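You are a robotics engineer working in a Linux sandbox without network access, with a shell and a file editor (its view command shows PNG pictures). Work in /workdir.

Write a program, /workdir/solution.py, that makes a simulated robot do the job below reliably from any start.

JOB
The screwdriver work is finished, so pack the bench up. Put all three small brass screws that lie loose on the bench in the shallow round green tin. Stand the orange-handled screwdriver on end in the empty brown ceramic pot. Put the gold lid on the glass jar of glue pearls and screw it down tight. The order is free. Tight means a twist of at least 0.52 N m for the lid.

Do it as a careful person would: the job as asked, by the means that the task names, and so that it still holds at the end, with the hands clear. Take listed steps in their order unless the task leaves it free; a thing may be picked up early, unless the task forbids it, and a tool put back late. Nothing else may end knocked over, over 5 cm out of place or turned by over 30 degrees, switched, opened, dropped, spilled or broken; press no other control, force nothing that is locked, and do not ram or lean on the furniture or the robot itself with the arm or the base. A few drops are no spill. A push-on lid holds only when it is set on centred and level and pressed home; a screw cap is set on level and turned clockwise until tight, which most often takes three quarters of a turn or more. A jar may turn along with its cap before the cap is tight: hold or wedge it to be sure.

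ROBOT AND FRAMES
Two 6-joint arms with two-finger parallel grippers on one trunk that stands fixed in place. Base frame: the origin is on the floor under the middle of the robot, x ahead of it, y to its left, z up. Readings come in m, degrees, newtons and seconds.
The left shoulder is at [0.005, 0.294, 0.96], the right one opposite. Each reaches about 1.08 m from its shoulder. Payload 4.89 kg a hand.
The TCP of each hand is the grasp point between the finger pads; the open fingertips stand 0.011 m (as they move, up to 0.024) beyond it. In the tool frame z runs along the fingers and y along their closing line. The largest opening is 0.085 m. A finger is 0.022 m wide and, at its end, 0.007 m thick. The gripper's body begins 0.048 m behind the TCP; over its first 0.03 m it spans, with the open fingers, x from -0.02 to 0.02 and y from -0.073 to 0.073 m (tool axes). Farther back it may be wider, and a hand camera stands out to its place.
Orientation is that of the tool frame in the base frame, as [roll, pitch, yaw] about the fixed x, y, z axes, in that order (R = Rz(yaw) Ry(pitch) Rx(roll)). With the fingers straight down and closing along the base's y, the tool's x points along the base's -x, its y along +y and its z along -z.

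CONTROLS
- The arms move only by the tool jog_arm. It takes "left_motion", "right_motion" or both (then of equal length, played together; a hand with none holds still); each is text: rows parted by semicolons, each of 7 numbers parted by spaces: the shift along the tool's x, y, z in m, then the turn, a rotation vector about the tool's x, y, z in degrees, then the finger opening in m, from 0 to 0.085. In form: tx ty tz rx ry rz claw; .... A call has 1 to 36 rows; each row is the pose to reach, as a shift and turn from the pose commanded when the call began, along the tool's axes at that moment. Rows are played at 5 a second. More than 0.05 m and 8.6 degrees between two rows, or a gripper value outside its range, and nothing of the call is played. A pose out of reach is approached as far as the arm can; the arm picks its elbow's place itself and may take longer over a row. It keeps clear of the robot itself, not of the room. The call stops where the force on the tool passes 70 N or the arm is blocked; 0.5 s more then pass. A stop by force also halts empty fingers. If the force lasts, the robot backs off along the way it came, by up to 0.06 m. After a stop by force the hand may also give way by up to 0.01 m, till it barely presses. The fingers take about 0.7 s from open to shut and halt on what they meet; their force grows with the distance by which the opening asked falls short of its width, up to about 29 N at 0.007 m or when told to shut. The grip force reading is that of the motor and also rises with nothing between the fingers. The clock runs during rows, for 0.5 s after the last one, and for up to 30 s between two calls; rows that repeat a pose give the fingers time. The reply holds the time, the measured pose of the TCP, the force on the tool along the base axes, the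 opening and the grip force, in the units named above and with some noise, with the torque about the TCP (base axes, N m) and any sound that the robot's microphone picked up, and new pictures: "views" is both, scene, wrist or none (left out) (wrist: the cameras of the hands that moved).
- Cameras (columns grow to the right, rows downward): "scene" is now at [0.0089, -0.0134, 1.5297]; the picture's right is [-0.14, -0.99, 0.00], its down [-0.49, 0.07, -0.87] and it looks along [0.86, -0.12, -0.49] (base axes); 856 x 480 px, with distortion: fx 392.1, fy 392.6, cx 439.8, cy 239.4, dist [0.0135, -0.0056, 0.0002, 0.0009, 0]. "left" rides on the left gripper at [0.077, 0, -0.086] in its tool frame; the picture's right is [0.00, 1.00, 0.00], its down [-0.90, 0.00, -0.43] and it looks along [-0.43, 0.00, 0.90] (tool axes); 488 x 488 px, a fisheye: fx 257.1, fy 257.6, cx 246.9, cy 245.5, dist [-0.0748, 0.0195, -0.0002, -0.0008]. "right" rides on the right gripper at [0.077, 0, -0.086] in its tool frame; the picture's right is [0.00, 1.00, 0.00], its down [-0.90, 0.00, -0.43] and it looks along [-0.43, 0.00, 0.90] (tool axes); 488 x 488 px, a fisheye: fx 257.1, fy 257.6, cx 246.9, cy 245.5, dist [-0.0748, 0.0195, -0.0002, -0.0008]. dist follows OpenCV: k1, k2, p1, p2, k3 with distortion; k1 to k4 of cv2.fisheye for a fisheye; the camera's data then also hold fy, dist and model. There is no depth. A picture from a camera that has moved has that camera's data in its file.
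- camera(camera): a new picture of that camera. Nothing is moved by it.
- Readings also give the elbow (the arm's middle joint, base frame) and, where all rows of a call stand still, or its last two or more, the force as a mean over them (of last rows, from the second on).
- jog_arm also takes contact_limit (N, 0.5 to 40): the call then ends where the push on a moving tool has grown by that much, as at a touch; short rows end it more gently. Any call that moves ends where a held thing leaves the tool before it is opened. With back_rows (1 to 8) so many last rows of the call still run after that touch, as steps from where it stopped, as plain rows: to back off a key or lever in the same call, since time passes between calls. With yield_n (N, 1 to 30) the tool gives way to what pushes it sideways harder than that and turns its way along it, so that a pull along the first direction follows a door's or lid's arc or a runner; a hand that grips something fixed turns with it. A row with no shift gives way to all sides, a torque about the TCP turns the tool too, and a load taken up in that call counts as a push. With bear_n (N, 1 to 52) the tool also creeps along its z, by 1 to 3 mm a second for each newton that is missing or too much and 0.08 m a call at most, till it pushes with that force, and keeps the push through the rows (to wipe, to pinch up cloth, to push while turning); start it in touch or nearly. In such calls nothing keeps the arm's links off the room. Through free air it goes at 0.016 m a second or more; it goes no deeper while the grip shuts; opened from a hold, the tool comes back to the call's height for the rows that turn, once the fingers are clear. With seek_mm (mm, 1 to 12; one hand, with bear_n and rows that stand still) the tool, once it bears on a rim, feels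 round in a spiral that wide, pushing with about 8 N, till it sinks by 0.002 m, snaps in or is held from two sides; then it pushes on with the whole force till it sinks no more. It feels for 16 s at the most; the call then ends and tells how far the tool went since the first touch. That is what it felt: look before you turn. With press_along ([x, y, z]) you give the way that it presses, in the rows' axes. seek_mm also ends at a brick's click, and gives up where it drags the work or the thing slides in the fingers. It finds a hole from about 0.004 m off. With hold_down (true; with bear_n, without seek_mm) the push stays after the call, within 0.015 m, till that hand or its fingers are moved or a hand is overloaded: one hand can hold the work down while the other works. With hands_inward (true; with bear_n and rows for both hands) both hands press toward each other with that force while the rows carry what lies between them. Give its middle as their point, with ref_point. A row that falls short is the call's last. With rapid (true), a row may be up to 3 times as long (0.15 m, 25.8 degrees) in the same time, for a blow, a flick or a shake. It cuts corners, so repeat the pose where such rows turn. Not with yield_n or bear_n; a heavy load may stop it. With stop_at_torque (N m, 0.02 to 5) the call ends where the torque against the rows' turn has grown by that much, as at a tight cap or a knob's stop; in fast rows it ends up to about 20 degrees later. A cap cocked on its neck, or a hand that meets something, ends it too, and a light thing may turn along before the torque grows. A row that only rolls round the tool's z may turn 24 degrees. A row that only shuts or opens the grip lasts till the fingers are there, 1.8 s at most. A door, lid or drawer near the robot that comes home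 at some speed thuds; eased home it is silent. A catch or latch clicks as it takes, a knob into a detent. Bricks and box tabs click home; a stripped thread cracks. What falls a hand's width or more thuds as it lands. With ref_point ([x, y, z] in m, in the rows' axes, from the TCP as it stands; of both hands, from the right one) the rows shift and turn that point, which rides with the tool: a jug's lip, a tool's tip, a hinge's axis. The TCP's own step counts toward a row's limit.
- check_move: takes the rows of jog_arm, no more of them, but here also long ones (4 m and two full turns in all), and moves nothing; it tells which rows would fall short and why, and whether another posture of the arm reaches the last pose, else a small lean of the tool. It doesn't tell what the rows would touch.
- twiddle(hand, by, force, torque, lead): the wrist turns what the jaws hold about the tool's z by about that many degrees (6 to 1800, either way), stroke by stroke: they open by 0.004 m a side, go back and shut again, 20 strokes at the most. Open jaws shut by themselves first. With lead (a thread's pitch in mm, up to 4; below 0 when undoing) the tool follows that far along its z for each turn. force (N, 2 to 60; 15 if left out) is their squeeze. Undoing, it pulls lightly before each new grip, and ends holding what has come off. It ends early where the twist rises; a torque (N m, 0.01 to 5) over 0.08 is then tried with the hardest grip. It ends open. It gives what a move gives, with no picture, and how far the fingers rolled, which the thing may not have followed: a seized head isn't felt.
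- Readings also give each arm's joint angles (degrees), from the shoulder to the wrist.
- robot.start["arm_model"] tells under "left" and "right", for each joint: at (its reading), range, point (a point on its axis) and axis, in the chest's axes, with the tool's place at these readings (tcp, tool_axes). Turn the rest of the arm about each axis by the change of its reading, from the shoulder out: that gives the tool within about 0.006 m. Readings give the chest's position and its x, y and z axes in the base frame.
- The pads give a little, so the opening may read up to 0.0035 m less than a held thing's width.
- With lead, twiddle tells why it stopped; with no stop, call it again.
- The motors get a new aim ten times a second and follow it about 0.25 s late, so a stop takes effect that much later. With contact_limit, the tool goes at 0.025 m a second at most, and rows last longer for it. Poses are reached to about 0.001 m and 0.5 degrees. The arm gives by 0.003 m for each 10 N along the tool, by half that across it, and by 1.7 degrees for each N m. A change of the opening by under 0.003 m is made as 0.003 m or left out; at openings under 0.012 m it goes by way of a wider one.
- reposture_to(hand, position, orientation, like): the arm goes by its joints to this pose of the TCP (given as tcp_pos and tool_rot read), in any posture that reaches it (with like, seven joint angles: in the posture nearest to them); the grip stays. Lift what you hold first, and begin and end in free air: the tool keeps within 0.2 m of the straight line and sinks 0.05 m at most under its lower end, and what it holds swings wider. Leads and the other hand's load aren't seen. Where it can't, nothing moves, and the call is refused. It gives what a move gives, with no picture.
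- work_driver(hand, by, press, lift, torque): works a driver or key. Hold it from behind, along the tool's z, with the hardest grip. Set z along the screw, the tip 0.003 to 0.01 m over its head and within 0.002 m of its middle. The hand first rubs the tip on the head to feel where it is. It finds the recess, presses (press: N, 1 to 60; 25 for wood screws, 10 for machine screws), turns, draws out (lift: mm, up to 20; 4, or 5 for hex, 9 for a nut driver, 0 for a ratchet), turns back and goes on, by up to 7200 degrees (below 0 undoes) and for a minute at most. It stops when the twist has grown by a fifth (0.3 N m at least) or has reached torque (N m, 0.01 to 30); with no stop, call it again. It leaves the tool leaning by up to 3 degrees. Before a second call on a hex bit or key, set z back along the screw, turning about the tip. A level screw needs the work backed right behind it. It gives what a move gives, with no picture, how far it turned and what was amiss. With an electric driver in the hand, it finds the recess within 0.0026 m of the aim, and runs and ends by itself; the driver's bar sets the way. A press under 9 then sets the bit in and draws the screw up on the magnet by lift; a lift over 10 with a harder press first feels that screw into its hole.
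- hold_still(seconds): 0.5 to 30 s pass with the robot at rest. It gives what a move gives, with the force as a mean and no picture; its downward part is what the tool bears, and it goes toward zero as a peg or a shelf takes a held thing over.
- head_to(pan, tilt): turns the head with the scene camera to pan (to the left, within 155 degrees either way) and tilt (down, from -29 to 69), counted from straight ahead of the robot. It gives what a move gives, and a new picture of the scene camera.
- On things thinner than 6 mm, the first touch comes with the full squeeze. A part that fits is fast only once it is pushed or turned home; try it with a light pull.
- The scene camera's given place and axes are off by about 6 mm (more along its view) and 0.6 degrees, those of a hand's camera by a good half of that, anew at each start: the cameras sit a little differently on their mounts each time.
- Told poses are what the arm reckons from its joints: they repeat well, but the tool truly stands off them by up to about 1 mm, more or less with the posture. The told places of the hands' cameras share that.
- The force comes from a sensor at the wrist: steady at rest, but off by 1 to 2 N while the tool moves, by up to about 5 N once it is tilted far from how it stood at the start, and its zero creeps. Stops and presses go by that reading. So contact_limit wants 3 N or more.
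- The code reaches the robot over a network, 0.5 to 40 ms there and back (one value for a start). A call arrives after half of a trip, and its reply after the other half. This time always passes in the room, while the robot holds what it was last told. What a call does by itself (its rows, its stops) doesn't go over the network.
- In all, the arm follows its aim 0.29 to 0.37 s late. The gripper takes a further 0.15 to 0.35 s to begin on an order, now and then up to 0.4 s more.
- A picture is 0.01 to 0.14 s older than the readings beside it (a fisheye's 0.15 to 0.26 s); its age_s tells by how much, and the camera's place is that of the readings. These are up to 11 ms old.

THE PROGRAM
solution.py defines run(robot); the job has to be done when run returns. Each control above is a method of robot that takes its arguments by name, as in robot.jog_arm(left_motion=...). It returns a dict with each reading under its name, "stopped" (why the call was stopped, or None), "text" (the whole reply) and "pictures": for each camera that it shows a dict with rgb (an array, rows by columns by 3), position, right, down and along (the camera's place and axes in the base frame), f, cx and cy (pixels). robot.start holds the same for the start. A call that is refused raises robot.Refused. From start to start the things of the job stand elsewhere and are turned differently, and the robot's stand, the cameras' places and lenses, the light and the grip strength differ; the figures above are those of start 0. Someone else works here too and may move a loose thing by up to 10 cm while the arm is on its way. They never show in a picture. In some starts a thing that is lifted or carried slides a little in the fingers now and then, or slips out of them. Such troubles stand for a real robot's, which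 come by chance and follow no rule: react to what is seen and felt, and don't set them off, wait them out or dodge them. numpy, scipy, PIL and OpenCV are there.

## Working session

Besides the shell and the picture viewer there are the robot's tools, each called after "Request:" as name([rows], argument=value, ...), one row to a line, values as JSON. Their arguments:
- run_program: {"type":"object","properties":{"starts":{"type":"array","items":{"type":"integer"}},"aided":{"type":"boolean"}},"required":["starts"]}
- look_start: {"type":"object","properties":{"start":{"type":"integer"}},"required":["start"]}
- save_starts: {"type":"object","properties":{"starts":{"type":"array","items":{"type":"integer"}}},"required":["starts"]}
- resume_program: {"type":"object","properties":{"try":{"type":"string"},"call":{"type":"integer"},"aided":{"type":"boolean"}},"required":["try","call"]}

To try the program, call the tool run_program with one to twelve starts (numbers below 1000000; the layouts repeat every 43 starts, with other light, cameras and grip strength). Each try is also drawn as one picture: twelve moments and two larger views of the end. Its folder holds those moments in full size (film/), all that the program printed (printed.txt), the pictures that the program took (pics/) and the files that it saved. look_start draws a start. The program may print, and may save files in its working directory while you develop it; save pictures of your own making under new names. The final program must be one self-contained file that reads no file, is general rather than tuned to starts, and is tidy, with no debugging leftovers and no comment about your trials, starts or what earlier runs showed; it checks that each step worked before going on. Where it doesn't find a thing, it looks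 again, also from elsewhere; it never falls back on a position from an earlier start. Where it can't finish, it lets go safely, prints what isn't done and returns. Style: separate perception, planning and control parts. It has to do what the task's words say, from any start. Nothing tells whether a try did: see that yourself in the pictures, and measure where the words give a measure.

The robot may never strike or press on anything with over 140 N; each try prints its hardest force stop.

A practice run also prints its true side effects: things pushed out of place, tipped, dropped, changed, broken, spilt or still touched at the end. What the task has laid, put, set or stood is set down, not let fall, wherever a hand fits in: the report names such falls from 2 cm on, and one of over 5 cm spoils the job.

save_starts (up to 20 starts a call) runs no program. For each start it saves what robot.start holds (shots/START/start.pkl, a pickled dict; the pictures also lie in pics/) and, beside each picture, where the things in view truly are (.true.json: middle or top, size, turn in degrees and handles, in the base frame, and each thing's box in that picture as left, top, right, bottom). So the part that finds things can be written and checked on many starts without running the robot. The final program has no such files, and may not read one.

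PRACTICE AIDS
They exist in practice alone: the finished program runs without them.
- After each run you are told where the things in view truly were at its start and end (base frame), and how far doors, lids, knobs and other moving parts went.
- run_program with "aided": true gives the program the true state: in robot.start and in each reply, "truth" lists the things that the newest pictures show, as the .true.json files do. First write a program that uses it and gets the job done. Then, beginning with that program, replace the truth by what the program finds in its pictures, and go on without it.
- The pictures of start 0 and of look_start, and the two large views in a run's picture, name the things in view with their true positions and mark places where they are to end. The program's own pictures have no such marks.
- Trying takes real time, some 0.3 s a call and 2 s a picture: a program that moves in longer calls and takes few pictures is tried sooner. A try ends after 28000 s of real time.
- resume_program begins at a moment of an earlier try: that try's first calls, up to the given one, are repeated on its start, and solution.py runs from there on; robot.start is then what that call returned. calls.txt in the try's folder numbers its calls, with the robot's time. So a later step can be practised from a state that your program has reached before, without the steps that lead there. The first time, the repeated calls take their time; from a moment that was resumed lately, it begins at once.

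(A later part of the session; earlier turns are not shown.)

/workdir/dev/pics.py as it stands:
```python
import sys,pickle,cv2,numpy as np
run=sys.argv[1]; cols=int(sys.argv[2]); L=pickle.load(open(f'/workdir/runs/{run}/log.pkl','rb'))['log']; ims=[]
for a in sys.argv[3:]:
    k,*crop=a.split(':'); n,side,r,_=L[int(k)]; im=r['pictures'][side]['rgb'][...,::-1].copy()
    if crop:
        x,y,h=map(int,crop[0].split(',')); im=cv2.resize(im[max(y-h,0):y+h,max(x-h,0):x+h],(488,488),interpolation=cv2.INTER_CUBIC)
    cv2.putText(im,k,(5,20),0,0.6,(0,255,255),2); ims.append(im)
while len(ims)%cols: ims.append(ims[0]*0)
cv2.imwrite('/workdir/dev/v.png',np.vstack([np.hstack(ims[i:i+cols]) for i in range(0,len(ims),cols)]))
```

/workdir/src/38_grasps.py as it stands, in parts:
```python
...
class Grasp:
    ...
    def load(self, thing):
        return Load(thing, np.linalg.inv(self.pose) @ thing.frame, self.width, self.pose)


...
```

```bash
cd /workdir && cat > dev/tr.sh <<'E'
#!/bin/bash
# tr.sh run first_call last_call
awk -v a=$2 -v b=$3 '{ if (match($0,/^    [0-9]+ /)) n=$1+0; if (n>=a && n<=b) print }' /workdir/runs/$1/trace.txt | grep -v ' cpu [0-9]*$' | sed 's/stopped in row/STOP/; s/the force on the tool changed.*/touch/; s/; the commanded.*//' | cut -c1-${4:-170}
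E
chmod +x dev/tr.sh; dev/tr.sh 015_start0 134 149; dev/tr.sh 015_start0 172 184; echo; dev/tr.sh 015_start3 21 21;  dev/tr.sh 015_start3 64 94; python3 dev/pics.py 015_start0 3 42 43 53 54; cp dev/v.png dev/v2.png;  python3 dev/pics.py 015_start3 3 19 20 21
```

```text
    134 431s l jog 9  (0.7719 0.2091 0.1439 h-70 l0 r0) w0.0829 [0.4, 0.4, -1.2] Tz -0.03 
  -> left (0.7206 0.3005 0.0217 h-60 l0 r0) o0.080 cost 0.1
    135 433s l jog 8  (0.7211 0.3015 0.0824 h-60 l0 r0) w0.0829 [-0.1, -0.3, -0.2] Tz -0.01 
    136 camera left pic 42
  -> lid (0.7219 0.2997 h0) fit 0.73 err (2 -0) z0.007 yaw+90 tilt0
  -> left (0.7219 0.2997 0.0217 h-60 l0 r0) o0.080 cost 0.0
    137 435s l jog 4  (0.7218 0.2992 0.0815 h-60 l0 r0) w0.0829 [-0.1, -0.1, -0.5] Tz -0.02 
    138 440s l jog 22 c (0.7215 0.2999 0.0219 h-60 l0 r0) w0.0829 [0.2, -0.1, -0.4] Tz -0.01 
    139 442s l jog 3  (0.7215 0.2998 0.0219 h-60 l0 r0) w0.0567 [0.4, -0.1, -0.3] Tz -0.01 
    140 444s l jog 5  (0.7216 0.2996 0.0499 h-60 l0 r0) w0.0567 [0.2, 0.2, -1.1] Tz -0.02 
    141 449s l jog 24  (0.8037 0.1713 0.1427 h-50 l0 r0) w0.0567 [-0.1, -0.1, -0.4] Tz -0.03 
    142 camera left pic 43
  LOAD lid pic 43 true-expected in tool mm [ 1. -0.  0.] tilt 0
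  -> jar (0.7718 0.2123 h0) fit 0.97 err (1 0) z0.054 yaw+173 tilt0
    143 452s l jog 6  (0.7711 0.2133 0.1429 h-60 l0 r0) w0.0567 [0.3, -0.3, -0.7] Tz -0.02 
    144 453s l jog 16 c (0.7723 0.2128 0.1294 h-60 l0 r0) w0.0567 [-0.3, 0.5, 0.9] Tz -0.02 STOP 5 (left hand): touch
    145 454s l jog 2  (0.7710 0.2120 0.1434 h-60 l0 r0) w0.0567 [-0.2, 0.1, -0.9] Tz -0.03 
!! set_down the lid did not come to rest at the height where it should 
!! place the lid did not come to rest at the height where it should 
!! seal_jar the lid did not come to rest at the height where it should 
    146 460s l jog 21  (0.7216 0.3003 0.0427 h-59 l0 r0) w0.0567 [0.3, -0.1, 0.0] Tz -0.02 
    147 462s l jog 16 c (0.7214 0.3005 0.0220 h-59 l0 r0) w0.0567 [-0.2, -0.6, 0.9] Tz 0.0 STOP 10 (left hand): touch
    148 464s l jog 3  (0.7214 0.3005 0.0220 h-59 l0 r0) w0.0731 [-0.3, -0.4, 0.1] Tz -0.01 
    149 466s l jog 9  (0.7215 0.3003 0.0818 h-59 l0 r0) w0.0731 [-0.1, 0.0, -0.7] Tz -0.03 
    172 549s l jog 4  (0.7226 0.3010 0.0812 h-70 l0 r0) w0.0801 [-0.1, 0.3, -0.7] Tz -0.02 
    173 554s l jog 22 c (0.7235 0.3008 0.0218 h-70 l0 r0) w0.0801 [0.2, 0.1, -0.5] Tz -0.02 
    174 557s l jog 3  (0.7235 0.3007 0.0218 h-70 l0 r0) w0.0570 [0.3, -0.1, -0.5] Tz -0.01 
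    175 559s l jog 5  (0.7234 0.3007 0.0500 h-70 l0 r0) w0.0570 [0.1, -0.1, -1.1] Tz -0.04 
    176 564s l jog 22  (0.7704 0.1613 0.1432 h-90 l0 r0) w0.0563 [0.2, 0.2, -0.4] Tz -0.01 
    177 camera left pic 54
  LOAD lid pic 54 true-expected in tool mm [ 1.  1. -9.] tilt 1
  -> jar (0.7727 0.2113 h0) fit 1.09 err (2 -1) z0.054 yaw+173 tilt0
    178 566s l jog 6  (0.7729 0.2115 0.1435 h-80 l0 r0) w0.0563 [0.0, -0.1, -1.1] Tz -0.02 
    179 569s l jog 16 c (0.7728 0.2116 0.1208 h-80 l0 r0) w0.0563 [-0.2, 0.4, 0.5] Tz -0.01 STOP 11 (left hand): touch
    180 571s l jog 3  (0.7728 0.2116 0.1208 h-80 l0 r0) w0.0724 [-0.4, 0.5, -0.1] Tz 0.0 
    181 573s l jog 9  (0.7726 0.2113 0.1805 h-80 l0 r0) w0.0724 [0.5, 0.4, -0.8] Tz -0.03 
  -> right (0.7679 0.2105 0.0510 h-170 l-80 r0) t50/90 cost 0.0
    182 578s l jog 19  (0.4172 0.6164 0.3188 h0 l0 r0) w0.0724 [0.2, 0.4, -0.1] Tz -0.01 
    183 582s r rep 1 hpol (0.5396 -0.4517 0.3518 h161 l-80 r1) w0.0851 [-2.1, 3.2, -1.4] Tz -0.33 
    184 588s r jog 25  (0.6792 0.1965 0.0692 h-172 l-80 r-2) w0.0851 [-4.0, 2.8, -0.2] Tz -0.47 

    21 55s r jog 23  (0.4169 -0.6170 0.3167 h0 l0 r0) w0.0853 [0.3, 0.5, -0.2] Tz -0.01 
  -> level 0.9345 edge 0.682
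     tin (0.8881 -0.2981 h0) fit 0.82 err (0 -0) z0.010 yaw-132 tilt0
     pot (0.8700 0.0090 h0) fit 1.01 err (1 1) z0.042 yaw-108 tilt0
     jar (0.9266 0.3107 h0) fit 0.69 err (4 3) z0.054 yaw+163 tilt0
     lid (0.8218 0.2513 h0) fit 0.62 err (2 1) z0.007 yaw+90 tilt0
     screwdriver (0.7345 0.1840 h-101) fit 0.55 err (0 4) z0.015 yaw-1 tilt0
     screw (0.7825 -0.3065 h-126) fit 0.84 err (-1 -1) z0.005 yaw+1 tilt0
     screw (0.7420 0.0305 h16) fit 0.82 err (2 2) z0.005 yaw+0 tilt0
     screw (0.7780 -0.3765 h59) fit 0.77 err (2 2) z0.005 yaw-1 tilt0
     screw (0.9660 -0.5955 h-89) fit 0.52 err (190 -218) z0.005 yaw-150 tilt0
     screw (0.9740 0.2950 h-167) fit 0.36 err (234 266) z0.005 yaw+177 tilt0
    64 189s r jog 18 c (0.8790 -0.2971 0.0364 h0 l1 r0) w0.0104 [-0.1, 0.4, 1.4] Tz 0.0 STOP 7 (right hand): touch
    65 191s r jog 3  (0.8790 -0.2971 0.0365 h0 l1 r0) w0.0220 [0.1, 0.5, 0.6] Tz -0.01 
    66 193s r jog 9  (0.8787 -0.2970 0.0959 h0 l1 r0) w0.0220 [0.1, 1.0, 0.4] Tz -0.01 
    67 198s r jog 20  (0.8888 -0.3751 0.1139 h-90 l0 r0) w0.0848 [-0.2, 0.1, 0.6] Tz -0.01 
    68 camera right pic 18
  -> tin (0.8894 -0.2980 h0) fit 0.88 err (1 -0) z0.010 yaw-132 tilt0
  TIN count 3 area 446 pic 18
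    69 203s r jog 20  (0.4176 -0.6174 0.3203 h0 l0 r0) w0.0848 [0.0, 0.3, 0.4] Tz 0.01 
  -> None
  -> right (0.8088 0.1462 0.0504 h-130 l-80 r0) t90/90 cost 0.0
  -> left (0.9266 0.3107 0.0845 h-10 l6 r0) o0.085 cost 1.5
  -> left (0.9266 0.3107 0.0845 h-10 l6 r0) o0.085 cost 1.5
    70 209s l jog 21  (0.9203 0.3113 0.1449 h-10 l6 r0) w0.0853 [0.2, 0.3, -0.2] Tz -0.01 
    71 camera left pic 19
  -> jar (0.9270 0.3097 h0) fit 0.73 err (4 2) z0.054 yaw+163 tilt0
  -> left (0.9270 0.3097 0.0845 h-10 l6 r0) o0.085 cost 1.3
    72 210s l jog 4  (0.9205 0.3113 0.1440 h-10 l6 r0) w0.0853 [0.5, 0.4, -0.6] Tz -0.03 
    73 216s l jog 22 c (0.9278 0.3101 0.0843 h-10 l6 r0) w0.0853 [0.5, -0.1, 0.2] Tz 0.0 
    74 218s l jog 3  (0.9278 0.3102 0.0846 h-10 l6 r0) w0.0676 [0.2, 0.7, -0.1] Tz -0.02 
    75 219s l jog 3  (0.9257 0.3101 0.0991 h-10 l6 r0) w0.0676 [0.6, -0.1, -2.3] Tz -0.02 
    76 226s l jog 28  (0.8125 0.1501 0.0995 h-10 l6 r0) w0.0676 [0.2, 0.3, -2.9] Tz 0.0 
    77 228s l jog 15 c (0.8128 0.1501 0.0846 h-10 l6 r0) w0.0676 [-0.1, 0.0, -1.7] Tz -0.01 STOP 9 (left hand): touch
    78 230s l jog 3  (0.8129 0.1501 0.0846 h-10 l6 r0) w0.0844 [0.4, -0.1, 0.0] Tz 0.0 
    79 232s l jog 9  (0.8061 0.1512 0.1439 h-10 l6 r0) w0.0844 [0.6, 0.0, -1.2] Tz -0.02 
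  -> left (0.8218 0.2513 0.0210 h40 l0 r0) o0.080 cost 0.2
    80 235s l jog 13  (0.8227 0.2514 0.0814 h40 l0 r0) w0.0804 [0.6, -0.3, -0.1] Tz -0.03 
    81 camera left pic 20
  -> lid (0.8216 0.2534 h0) fit 0.81 err (2 3) z0.007 yaw+90 tilt0
  -> left (0.8216 0.2534 0.0210 h40 l0 r0) o0.080 cost 0.0
    82 237s l jog 4  (0.8213 0.2532 0.0807 h40 l0 r0) w0.0804 [0.6, -0.4, 0.0] Tz -0.01 
    83 242s l jog 22 c (0.8216 0.2537 0.0214 h40 l0 r0) w0.0804 [0.6, -0.1, 0.0] Tz -0.01 
    84 244s l jog 3  (0.8216 0.2537 0.0217 h40 l0 r0) w0.0568 [0.2, 0.3, 0.8] Tz -0.02 
    85 246s l jog 5  (0.8217 0.2534 0.0491 h40 l0 r0) w0.0568 [0.4, 0.0, -0.8] Tz -0.02 
    86 251s l jog 20  (0.8492 0.1833 0.1435 h40 l0 r0) w0.0568 [0.0, 0.1, -0.2] Tz -0.01 
    87 camera left pic 21
  LOAD lid pic 21 true-expected in tool mm [ 3. -0. -0.] tilt 0
  -> jar (0.8085 0.1522 h0) fit 0.89 err (0 2) z0.054 yaw+163 tilt0
    88 253s l jog 8  (0.8095 0.1524 0.1432 h20 l0 r0) w0.0568 [0.9, 0.3, -0.5] Tz -0.02 
    89 255s l jog 16 c (0.8086 0.1521 0.1295 h20 l0 r0) w0.0568 [0.3, 0.1, 1.1] Tz -0.01 STOP 5 (left hand): touch
    90 256s l jog 2  (0.8087 0.1523 0.1430 h20 l0 r0) w0.0568 [0.2, -0.3, -0.4] Tz -0.02 
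!! set_down the lid did not come to rest at the height where it should 
!! place the lid did not come to rest at the height where it should 
!! seal_jar the lid did not come to rest at the height where it should 
    91 262s l jog 26  (0.8218 0.2541 0.0419 h40 l0 r1) w0.0568 [0.4, -0.2, -0.2] Tz -0.01 
    92 265s l jog 16 c (0.8215 0.2543 0.0218 h40 l0 r1) w0.0568 [0.1, 0.0, 1.1] Tz 0.0 STOP 10 (left hand): touch
    93 266s l jog 3  (0.8215 0.2543 0.0217 h40 l0 r1) w0.0728 [0.5, -0.2, 0.7] Tz 0.0 
    94 269s l jog 9  (0.8217 0.2539 0.0814 h40 l0 r1) w0.0728 [0.3, -0.3, -0.6] Tz -0.03 
```

```bash
cd /workdir && dev/tr.sh 015_start0 185 222 130; python3 - <<'E'
import pickle
L=pickle.load(open('/workdir/runs/015_start0/log.pkl','rb'))['log']
for k in (43,53,54,55,56,57):
    print(k,[(t['name'][:3],t['centre'],t['yaw'],t['tilt']) for t in L[k][2]['truth'] if t['name'] in('lid','jar of glue pearls')])
E
python3 dev/pics.py 015_start0 3 43:247,250,130 54:247,250,130 55:247,150,100
```

```text
    185 594s l jog 21  (0.7989 0.1394 0.1784 h-70 l0 r0) w0.0851 [0.2, 0.4, -0.2] Tz -0.01 
    186 camera left pic 55
  -> jar (0.7724 0.2103 h0) fit 0.76 err (1 -2) z0.054 yaw+173 tilt0
    187 596s r jog 2  (0.6804 0.1942 0.0664 h-169 l-80 r1) w0.0851 [-3.9, 3.2, 0.2] Tz -0.54 
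    188 602s r jog 29 c (0.7674 0.2092 0.0513 h-169 l-80 r1) w0.0851 [-4.4, 2.7, 0.0] Tz -0.48 
    189 605s r jog 3  (0.7673 0.2093 0.0515 h-169 l-80 r1) w0.0672 [-4.0, 2.2, -0.1] Tz -0.41 
    190 607s l jog 4  (0.7994 0.1377 0.1795 h-70 l0 r0) w0.0851 [0.3, 0.8, -0.1] Tz -0.02 
    191 camera left pic 56
  -> jar (0.7743 0.2085 h0) fit 0.73 err (2 -1) z0.054 yaw+174 tilt0
    192 613s l jog 21  (0.7741 0.2089 0.1789 h50 l0 r0) w0.0805 [0.3, 0.1, -0.6] Tz -0.02 
    193 618s l jog 22 c (0.7742 0.2077 0.1190 h50 l0 r0) w0.0805 [-0.3, 0.8, -0.2] Tz 0.0 
    194 620s l jog 3  (0.7738 0.2087 0.1194 h50 l0 r0) w0.0570 [-2.5, 2.6, 0.4] Tz -0.01 
    195 626s l jog 30 bs (0.7738 0.2081 0.1188 h-40 l0 r0) w0.0570 [-3.4, 1.1, 3.5] Tz 0.04 
    196 628s l jog 3  (0.7736 0.2082 0.1187 h-40 l0 r0) w0.0700 [0.3, 0.5, -0.6] Tz -0.01 
    197 632s l jog 15  (0.7749 0.2081 0.1168 h50 l0 r0) w0.0700 [0.4, -0.2, -0.1] Tz -0.02 
    198 633s l jog 2  (0.7743 0.2088 0.1192 h50 l0 r0) w0.0700 [0.6, 0.5, -0.9] Tz -0.02 
    199 635s l jog 3  (0.7740 0.2096 0.1193 h50 l0 r0) w0.0577 [-2.7, 1.3, -0.6] Tz 0.0 
    200 642s l jog 30 bs (0.7739 0.2087 0.1185 h-40 l0 r0) w0.0577 [-3.7, -0.3, 3.8] Tz 0.05 
    201 645s l jog 3  (0.7735 0.2087 0.1184 h-40 l0 r0) w0.0707 [0.1, 0.1, -0.4] Tz -0.02 
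    202 648s l jog 15  (0.7751 0.2085 0.1165 h50 l0 r0) w0.0707 [0.2, 0.4, -0.7] Tz -0.03 
    203 650s l jog 2  (0.7741 0.2085 0.1195 h50 l0 r0) w0.0707 [0.5, 0.7, -0.7] Tz -0.03 
    204 652s l jog 3  (0.7738 0.2089 0.1202 h50 l0 r0) w0.0567 [-2.9, 1.8, 1.7] Tz -0.02 
    205 657s l jog 30 bs (0.7741 0.2085 0.1193 h-18 l0 r0) w0.0567 [-0.3, 1.6, 0.3] Tz -0.33 STOP 25 (left hand): the torque grew 
    206 659s l jog 3  (0.7740 0.2085 0.1193 h-17 l0 r0) w0.0700 [0.0, 0.4, -0.7] Tz -0.02 
    207 662s l jog 12  (0.7741 0.2084 0.1193 h50 l0 r0) w0.0700 [-0.3, 0.3, -0.6] Tz -0.02 
    208 665s l jog 3  (0.7743 0.2086 0.1196 h50 l0 r0) w0.0570 [-2.7, 1.0, -0.7] Tz -0.02 
    209 666s l jog 3  (0.7738 0.2086 0.1195 h49 l0 r0) w0.0570 [-1.7, 0.5, -0.7] Tz 0.28 
    210 667s l jog 3  (0.7743 0.2085 0.1195 h47 l0 r0) w0.0570 [-2.9, 0.2, -0.3] Tz 0.37 
    211 669s l jog 3  (0.7740 0.2085 0.1195 h45 l0 r0) w0.0570 [-1.9, 0.2, -0.1] Tz 0.44 
    212 670s l jog 3  (0.7738 0.2084 0.1195 h43 l0 r0) w0.0570 [-1.5, 0.0, 0.2] Tz 0.51 
    213 671s l jog 3  (0.7742 0.2083 0.1195 h41 l0 r1) w0.0570 [-3.2, -0.2, 0.0] Tz 0.58 
    214 673s l jog 3  (0.7740 0.2083 0.1195 h39 l0 r0) w0.0570 [-3.3, 0.3, -0.2] Tz 0.66 
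    215 674s l jog 3  (0.7738 0.2082 0.1194 h38 l0 r0) w0.0570 [-2.5, 0.2, 0.1] Tz 0.72 
  -> 0.74
    216 676s l jog 3  (0.7748 0.2084 0.1194 h36 l0 r0) w0.0703 [0.2, 0.1, -0.3] Tz -0.01 
    217 678s l jog 5  (0.7744 0.2084 0.1794 h36 l0 r0) w0.0703 [0.3, 0.6, -0.1] Tz -0.02 
    218 679s r jog 3  (0.7683 0.2087 0.0516 h-170 l-80 r0) w0.0851 [-3.6, 2.5, 0.3] Tz -0.43 
    219 683s r jog 13  (0.6806 0.1932 0.0671 h-170 l-80 r0) w0.0851 [-3.3, 3.1, -0.7] Tz -0.49 
    220 688s l jog 20  (0.4163 0.6150 0.3210 h0 l0 r0) w0.0703 [0.4, 0.3, -0.4] Tz -0.01 
    221 693s r jog 25  (0.5410 -0.4522 0.3531 h159 l-80 r-1) w0.0851 [-2.3, 3.2, -2.1] Tz -0.33 
    222 698s r rep 1 hpol (0.4170 -0.6161 0.3197 h0 l0 r0) w0.0851 [0.3, 1.2, 0.4] Tz -0.03 
  -> left (0.7743 0.2085 0.0852 h-70 l0 r0) o0.085 cost 0.2
43 [('jar', [0.771, 0.212, 0.989], -173.0, 0), ('lid', [0.803, 0.172, 1.063], -79.0, 0)]
53 [('jar', [0.771, 0.212, 0.989], -173.0, 0), ('lid', [0.721, 0.301, 0.942], -89.0, 0)]
54 [('jar', [0.771, 0.212, 0.989], -173.0, 0), ('lid', [0.771, 0.162, 1.073], -116.0, 1)]
55 [('jar', [0.771, 0.212, 0.989], -173.0, 0), ('lid', [0.771, 0.212, 1.042], -106.0, 0)]
56 [('jar', [0.772, 0.209, 0.989], -174.0, 0), ('lid', [0.772, 0.209, 1.042], -108.0, 0)]
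57 [('jar', [0.773, 0.209, 0.989], -175.0, 0), ('lid', [0.773, 0.209, 1.039], -7.0, 0)]
```

```bash
cd /workdir && ls && wc -l src/*.py dev/*.py && cat build.sh && ls runs | tail -12
```

```text
build.sh
dev
pics
runs
shots
solution.py
src
start0
    16 src/00_head.py
   123 src/10_geometry.py
    41 src/15_shapes.py
   138 src/20_view.py
    60 src/21_calib.py
   209 src/22_kinds.py
   177 src/24_bench.py
   104 src/30_arm.py
   137 src/38_grasps.py
   223 src/40_planner.py
   142 src/50_control.py
   204 src/60_worker.py
   111 src/70_job.py
    24 dev/brief.py
    28 dev/collect.py
    28 dev/collect2.py
   122 dev/core.py
    20 dev/e1.py
    24 dev/e2.py
    36 dev/e3.py
    22 dev/e4.py
    36 dev/e5.py
    38 dev/lib.py
    11 dev/mont.py
    19 dev/montage.py
     9 dev/pics.py
    25 dev/t1.py
    75 dev/trace.py
     1 dev/trouble.py
     6 dev/util.py
  2209 total
#!/bin/bash
cd /workdir; cat src/*.py > solution.py
if [ "$1" = dev ]; then cat dev/trace.py >> solution.py; fi
python3 -m pyflakes solution.py 2>/dev/null; python3 -c "import ast;ast.parse(open('/workdir/solution.py').read())"; wc -l solution.py
013_start23
013_start28
013_start29
013_start4
013_start5
014_start1
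015_start0
015_start12
015_start2
015_start3
015_start4
015_start5
```

```bash
cd /workdir && cat src/00_head.py src/10_geometry.py src/15_shapes.py src/20_view.py
```

```text
"""Packs up the bench: screws into the tin, screwdriver into the pot, lid tight on the glue jar.

The file has five parts: geometry, perception (pictures to a model of the bench), planning (that
model to reachable, collision-free poses), control (poses to robot calls) and the job itself.
Lengths are in metres, angles in degrees, positions in the robot's base frame.
"""
import itertools
import math
from collections import Counter
from dataclasses import dataclass, replace

import cv2
import numpy as np
from scipy import ndimage, optimize
from scipy.spatial.transform import Rotation


# ======================================================================================
# Geometry
# ======================================================================================

FORWARD, LEFT, UP = np.eye(3)


class Trouble(Exception):
    """A step did not work out; the job puts itself in order and tries again."""


class OutOfReach(Trouble):
    """No hand can do what a step needs."""


def unit(vector):
    return np.asarray(vector, float) / np.linalg.norm(vector)


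def wrap(angle):
    return (angle + 180.0) % 360.0 - 180.0


def direction(heading):
    """Level unit vector(s) at the given heading(s)."""
    angle = np.radians(heading)
    return np.stack([np.cos(angle), np.sin(angle), np.zeros_like(angle)], axis=-1)


def heading_of(vector):
    return math.degrees(math.atan2(vector[1], vector[0]))


def apart(a, b):
    """Level distance between two points."""
    return math.hypot(a[0] - b[0], a[1] - b[1])


def at_height(point, z):
    return np.array([point[0], point[1], z])


def turn(axis, angle):
    return Rotation.from_rotvec(unit(axis) * angle, degrees=True).as_matrix()


def tool_axes(heading, lean=0.0, roll=0.0):
    """Fingers down, closing across `heading`, the camera on the side that faces away from it.

    `lean` swings the fingers toward the heading, `roll` swings them to its left.
    """
    angles = np.stack(np.broadcast_arrays(180.0 - roll, lean, heading + 180.0), axis=-1)
    return Rotation.from_euler("xyz", angles, degrees=True).as_matrix()


def make_pose(position, axes):
    """One pose, or a stack of them."""
    position = np.asarray(position, float)
    pose = np.zeros(np.broadcast_shapes(position.shape[:-1], axes.shape[:-2]) + (4, 4))
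    pose[..., :3, :3], pose[..., :3, 3], pose[..., 3, 3] = axes, position, 1.0
    return pose


def level_pose(position, heading):
    return make_pose(position, turn(UP, heading))


def pose_holding(point, axes, local):
    """The pose with these axes that brings the tool-frame point `local` to `point`."""
    return make_pose(point - np.einsum("...ij,...j->...i", axes, local), axes)


def shifted(pose, shift):
    return make_pose(pose[..., :3, 3] + shift, pose[..., :3, :3])


def backed(pose, distance):
    """The pose drawn back along its own z."""
    return shifted(pose, -distance * pose[..., :3, 2])


def rolled(pose, angle):
    """The pose turned about its own z: clockwise from above when the fingers point down."""
    return make_pose(pose[:3, 3], pose[:3, :3] @ turn(UP, angle))


def transform(pose, points):
    return np.asarray(points) @ np.swapaxes(pose[..., :3, :3], -1, -2) + pose[..., None, :3, 3]


def combinations_of(*choices):
    """All combinations of the choices, as one flat array for each of them."""
    return [values.ravel() for values in np.meshgrid(*map(np.asarray, choices), indexing="ij")]


def pose_gap(a, b):
    """Distance and angle between two poses."""
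    cosine = (np.trace(a[:3, :3].T @ b[:3, :3]) - 1) / 2
    return np.linalg.norm(b[:3, 3] - a[:3, 3]), math.degrees(math.acos(np.clip(cosine, -1, 1)))


def straight(start, end, step=0.03, swing=6.0):
    """Evenly spaced poses on the straight way from `start` (left out) to `end`."""
    length, angle = pose_gap(start, end)
    count = max(1, math.ceil(length / step), math.ceil(angle / swing))
    share = np.arange(1, count + 1)[:, None] / count
    rotation = Rotation.from_matrix(start[:3, :3].T @ end[:3, :3]).as_rotvec()
    poses = np.tile(np.eye(4), (count, 1, 1))
    poses[:, :3, :3] = start[:3, :3] @ Rotation.from_rotvec(share * rotation).as_matrix()
    poses[:, :3, 3] = start[:3, 3] + share * (end[:3, 3] - start[:3, 3])
    return poses


def through(stations, step=0.03, swing=6.0):
    """Poses along straight legs between the stations, the first one left out."""
    return np.concatenate([straight(a, b, step, swing) for a, b in zip(stations, stations[1:])])


def balls_along(start, end, radius, count):
    """Rows of (x, y, z, radius) for balls strung from `start` to `end`."""
    return np.column_stack([np.linspace(start, end, count), np.full(count, radius)])



OPEN = 0.085
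CAMERA_PLACE = np.array([0.077, 0.0, -0.086])
CAMERA_AXES = np.column_stack([LEFT, unit([-0.90, 0.0, -0.43]), unit([-0.43, 0.0, 0.90])])
IMAGE_CIRCLE = 264


def fingertip(opening):
    """How far the fingertips stand beyond the TCP; they advance as the fingers close."""
    return float(np.interp(opening, [0.015, 0.03, 0.045, 0.058, 0.07, 0.085],
                           [0.0242, 0.0234, 0.0215, 0.0191, 0.0157, 0.0107]))


def finger_balls(opening):
    """The two pads and their backing, as balls in the tool frame."""
    tip, half = fingertip(opening), opening / 2
    parts = []
    for side in (-1, 1):
        pad, back = side * (half + 0.0035), side * (half + 0.007)
        for x in (-0.0075, 0.0, 0.0075):
            parts.append(balls_along([x, pad, tip - 0.0035], [x, pad, tip - 0.012], 0.0037, 2))
        for x in (-0.0045, 0.0045):
            parts.append(balls_along([x, back, tip - 0.012], [x, back, tip - 0.034], 0.007, 4))
    return np.vstack(parts)


def hand_balls(opening):
    """Linkages, body and camera, as balls in the tool frame."""
    tip, half = fingertip(opening), opening / 2
    parts = [balls_along([0, 0, -0.11], [0, 0, -0.20], 0.042, 5),
             balls_along([0.035, 0, -0.105], [0.06, 0, -0.10], 0.013, 2),
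             [[0, 0, -0.08, 0.031], [-0.032, 0, -0.095, 0.02], [0.081, 0, -0.096, 0.023]]]
    for side in (-1, 1):
        parts.append([[0, side * 0.02, -0.066, 0.019], [0, side * 0.022, -0.09, 0.023]])
        for x in (-0.007, 0.007):
            parts.append(balls_along([x, side * (half + 0.02), tip - 0.05],
                                     [x, side * (0.054 + 0.1 * half), -0.074 - 0.3 * half], 0.012, 4))
            parts.append(balls_along([x, side * (half + 0.008), tip - 0.046],
                                     [x, side * 0.02, -0.06], 0.011, 3))
    return np.vstack(parts)


# ======================================================================================
# Perception
# ======================================================================================

ROUGH_BENCH_HEIGHT = 0.935
TIN_FLOOR = 0.004
POT_FLOOR = 0.006
SCREW_AREA = 0.00017


def ramp(values, low, high):
    return np.clip((values - low) / (high - low), 0.0, 1.0).astype(np.float32)


def blur(image, sigma):
    return cv2.GaussianBlur(image.astype(np.float32), (0, 0), sigma)


def shrink(mask, cells):
    return cv2.erode(mask.astype(np.uint8), np.ones((2 * cells + 1,) * 2, np.uint8)) > 0


def peak(score):
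    """Index of the largest value, to a fraction of a cell, and that value."""
    top = np.array(np.unravel_index(np.argmax(score), score.shape))
    index = top.astype(float)
    for axis, step in enumerate(np.eye(2, dtype=int)):
        if 0 < top[axis] < score.shape[axis] - 1:
            before, at, after = (score[tuple(top + k * step)] for k in (-1, 0, 1))
            index[axis] += 0.5 * (after - before) / (2 * at - before - after + 1e-9)
    return index, float(score[tuple(top)])


@dataclass(frozen=True)
class Grid:
    """A level raster over the bench: rows run along x, columns along y."""
    corner: tuple
    shape: tuple
    cell: float

    @classmethod
    def between(cls, low, high, cell):
        return cls((low[0], low[1]), tuple(round((high[i] - low[i]) / cell) + 1 for i in (0, 1)), cell)

    @classmethod
    def around(cls, point, radius, cell):
        return cls.between(np.subtract(point[:2], radius), np.add(point[:2], radius), cell)

    def with_cell(self, cell):
        return Grid.between(self.corner, self.place(np.subtract(self.shape, 1), 0.0), cell)

    def place(self, index, z):
        level = np.asarray(index, float) * self.cell + self.corner
        return np.concatenate([level, np.full(level.shape[:-1] + (1,), z)], axis=-1)

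    def index(self, points):
        return (np.asarray(points)[..., :2] - self.corner) / self.cell

    def points(self, z):
        return self.place(np.moveaxis(np.indices(self.shape), 0, -1), z)


class Lens:
    """A hand camera's fisheye optics, and how its true mount differs from the told one."""

    def __init__(self, picture):
        self.focal = np.array([picture["f"], picture["fy"]])
        self.centre = np.array([picture["cx"], picture["cy"]])
        self.bend = [*picture["dist"][3::-1], 1.0]
        self.mount = np.zeros(6)

    def _spread(self, angle):
        return angle * np.polyval(self.bend, angle ** 2)

    def pixels(self, local):
        aside = np.hypot(local[..., 0], local[..., 1]) + 1e-9
        scale = self._spread(np.arctan2(aside, local[..., 2])) / aside
        return local[..., :2] * scale[..., None] * self.focal + self.centre

    def rays(self, pixels):
        flat = (np.asarray(pixels, float) - self.centre) / self.focal
        spread, angles = np.linalg.norm(flat, axis=-1, keepdims=True) + 1e-9, np.linspace(0, 1.2, 400)
        angle = np.interp(spread, self._spread(angles), angles)
        return np.concatenate([flat / spread * np.sin(angle), np.cos(angle)], axis=-1)


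class View:
    """One picture, with the parts masked out that show the robot's own hand.

    Three of its tones are log ratios to the bench's colour, which takes out exposure and colour
    cast: lighter, redder (red over green) and yellower (green over blue). The fourth marks glare.
    """

    def __init__(self, picture, lens, opening):
        self.lens = lens
        self.told = make_pose(picture["position"], np.column_stack(
            [picture["right"], picture["down"], picture["along"]]))
        red, green, blue = np.moveaxis(np.log(picture["rgb"].astype(np.float32) + 8.0), -1, 0)
        self.clear = np.ones(red.shape, np.uint8)
        self._mask_hand(opening)
        tones = np.dstack([(red + green + blue) / 3, red - green, green - blue])
        wooden = (self.clear > 0) & (red > green + 0.04) & (green > blue + 0.08) & (green > math.log(55))
        tones -= np.median(tones[wooden if wooden.any() else self.clear > 0], axis=0)
        self.tones = np.dstack([tones, ramp(np.minimum(red, green), math.log(235), math.log(252))])

    def _mask_hand(self, opening):
        rows, columns = np.indices(self.clear.shape)
        self.clear[np.hypot(columns - self.lens.centre[0], rows - self.lens.centre[1]) > IMAGE_CIRCLE] = 0
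        balls = np.vstack([finger_balls(opening), hand_balls(opening)])
        local = (balls[:, :3] - CAMERA_PLACE) @ CAMERA_AXES
        for centre, radius in zip(local, balls[:, 3]):
            distance = np.linalg.norm(centre)
            if centre[2] > 0.4 * distance and distance > 2 * radius:
                size = self.lens.focal[0] * math.asin((radius + 0.002) / distance)
                cv2.circle(self.clear, tuple(int(v) for v in self.lens.pixels(centre)), int(size), 0, -1)

    @property
    def pose(self):
        mount = self.lens.mount
        return self.told @ make_pose(mount[:3], Rotation.from_rotvec(mount[3:]).as_matrix())

    def pixels(self, points):
        pose = self.pose
        return self.lens.pixels((points - pose[:3, 3]) @ pose[:3, :3])

    def sample(self, points):
        """The tones seen at a two-dimensional array of points, and which of them are in sight."""
        where = self.pixels(points).astype(np.float32)
        return (cv2.remap(self.tones, where, None, cv2.INTER_LINEAR, borderMode=cv2.BORDER_REPLICATE),
                cv2.remap(self.clear, where, None, cv2.INTER_NEAREST) > 0)

    def trust(self, points):
        """How much this view counts at the points: most where it looks steeply and from near by."""
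        sight = self.pose[:3, 3] - points
        distance = np.linalg.norm(sight, axis=-1)
        return (np.maximum(sight[..., 2], 0.0) / distance) ** 3 * (0.25 / distance) ** 2
```

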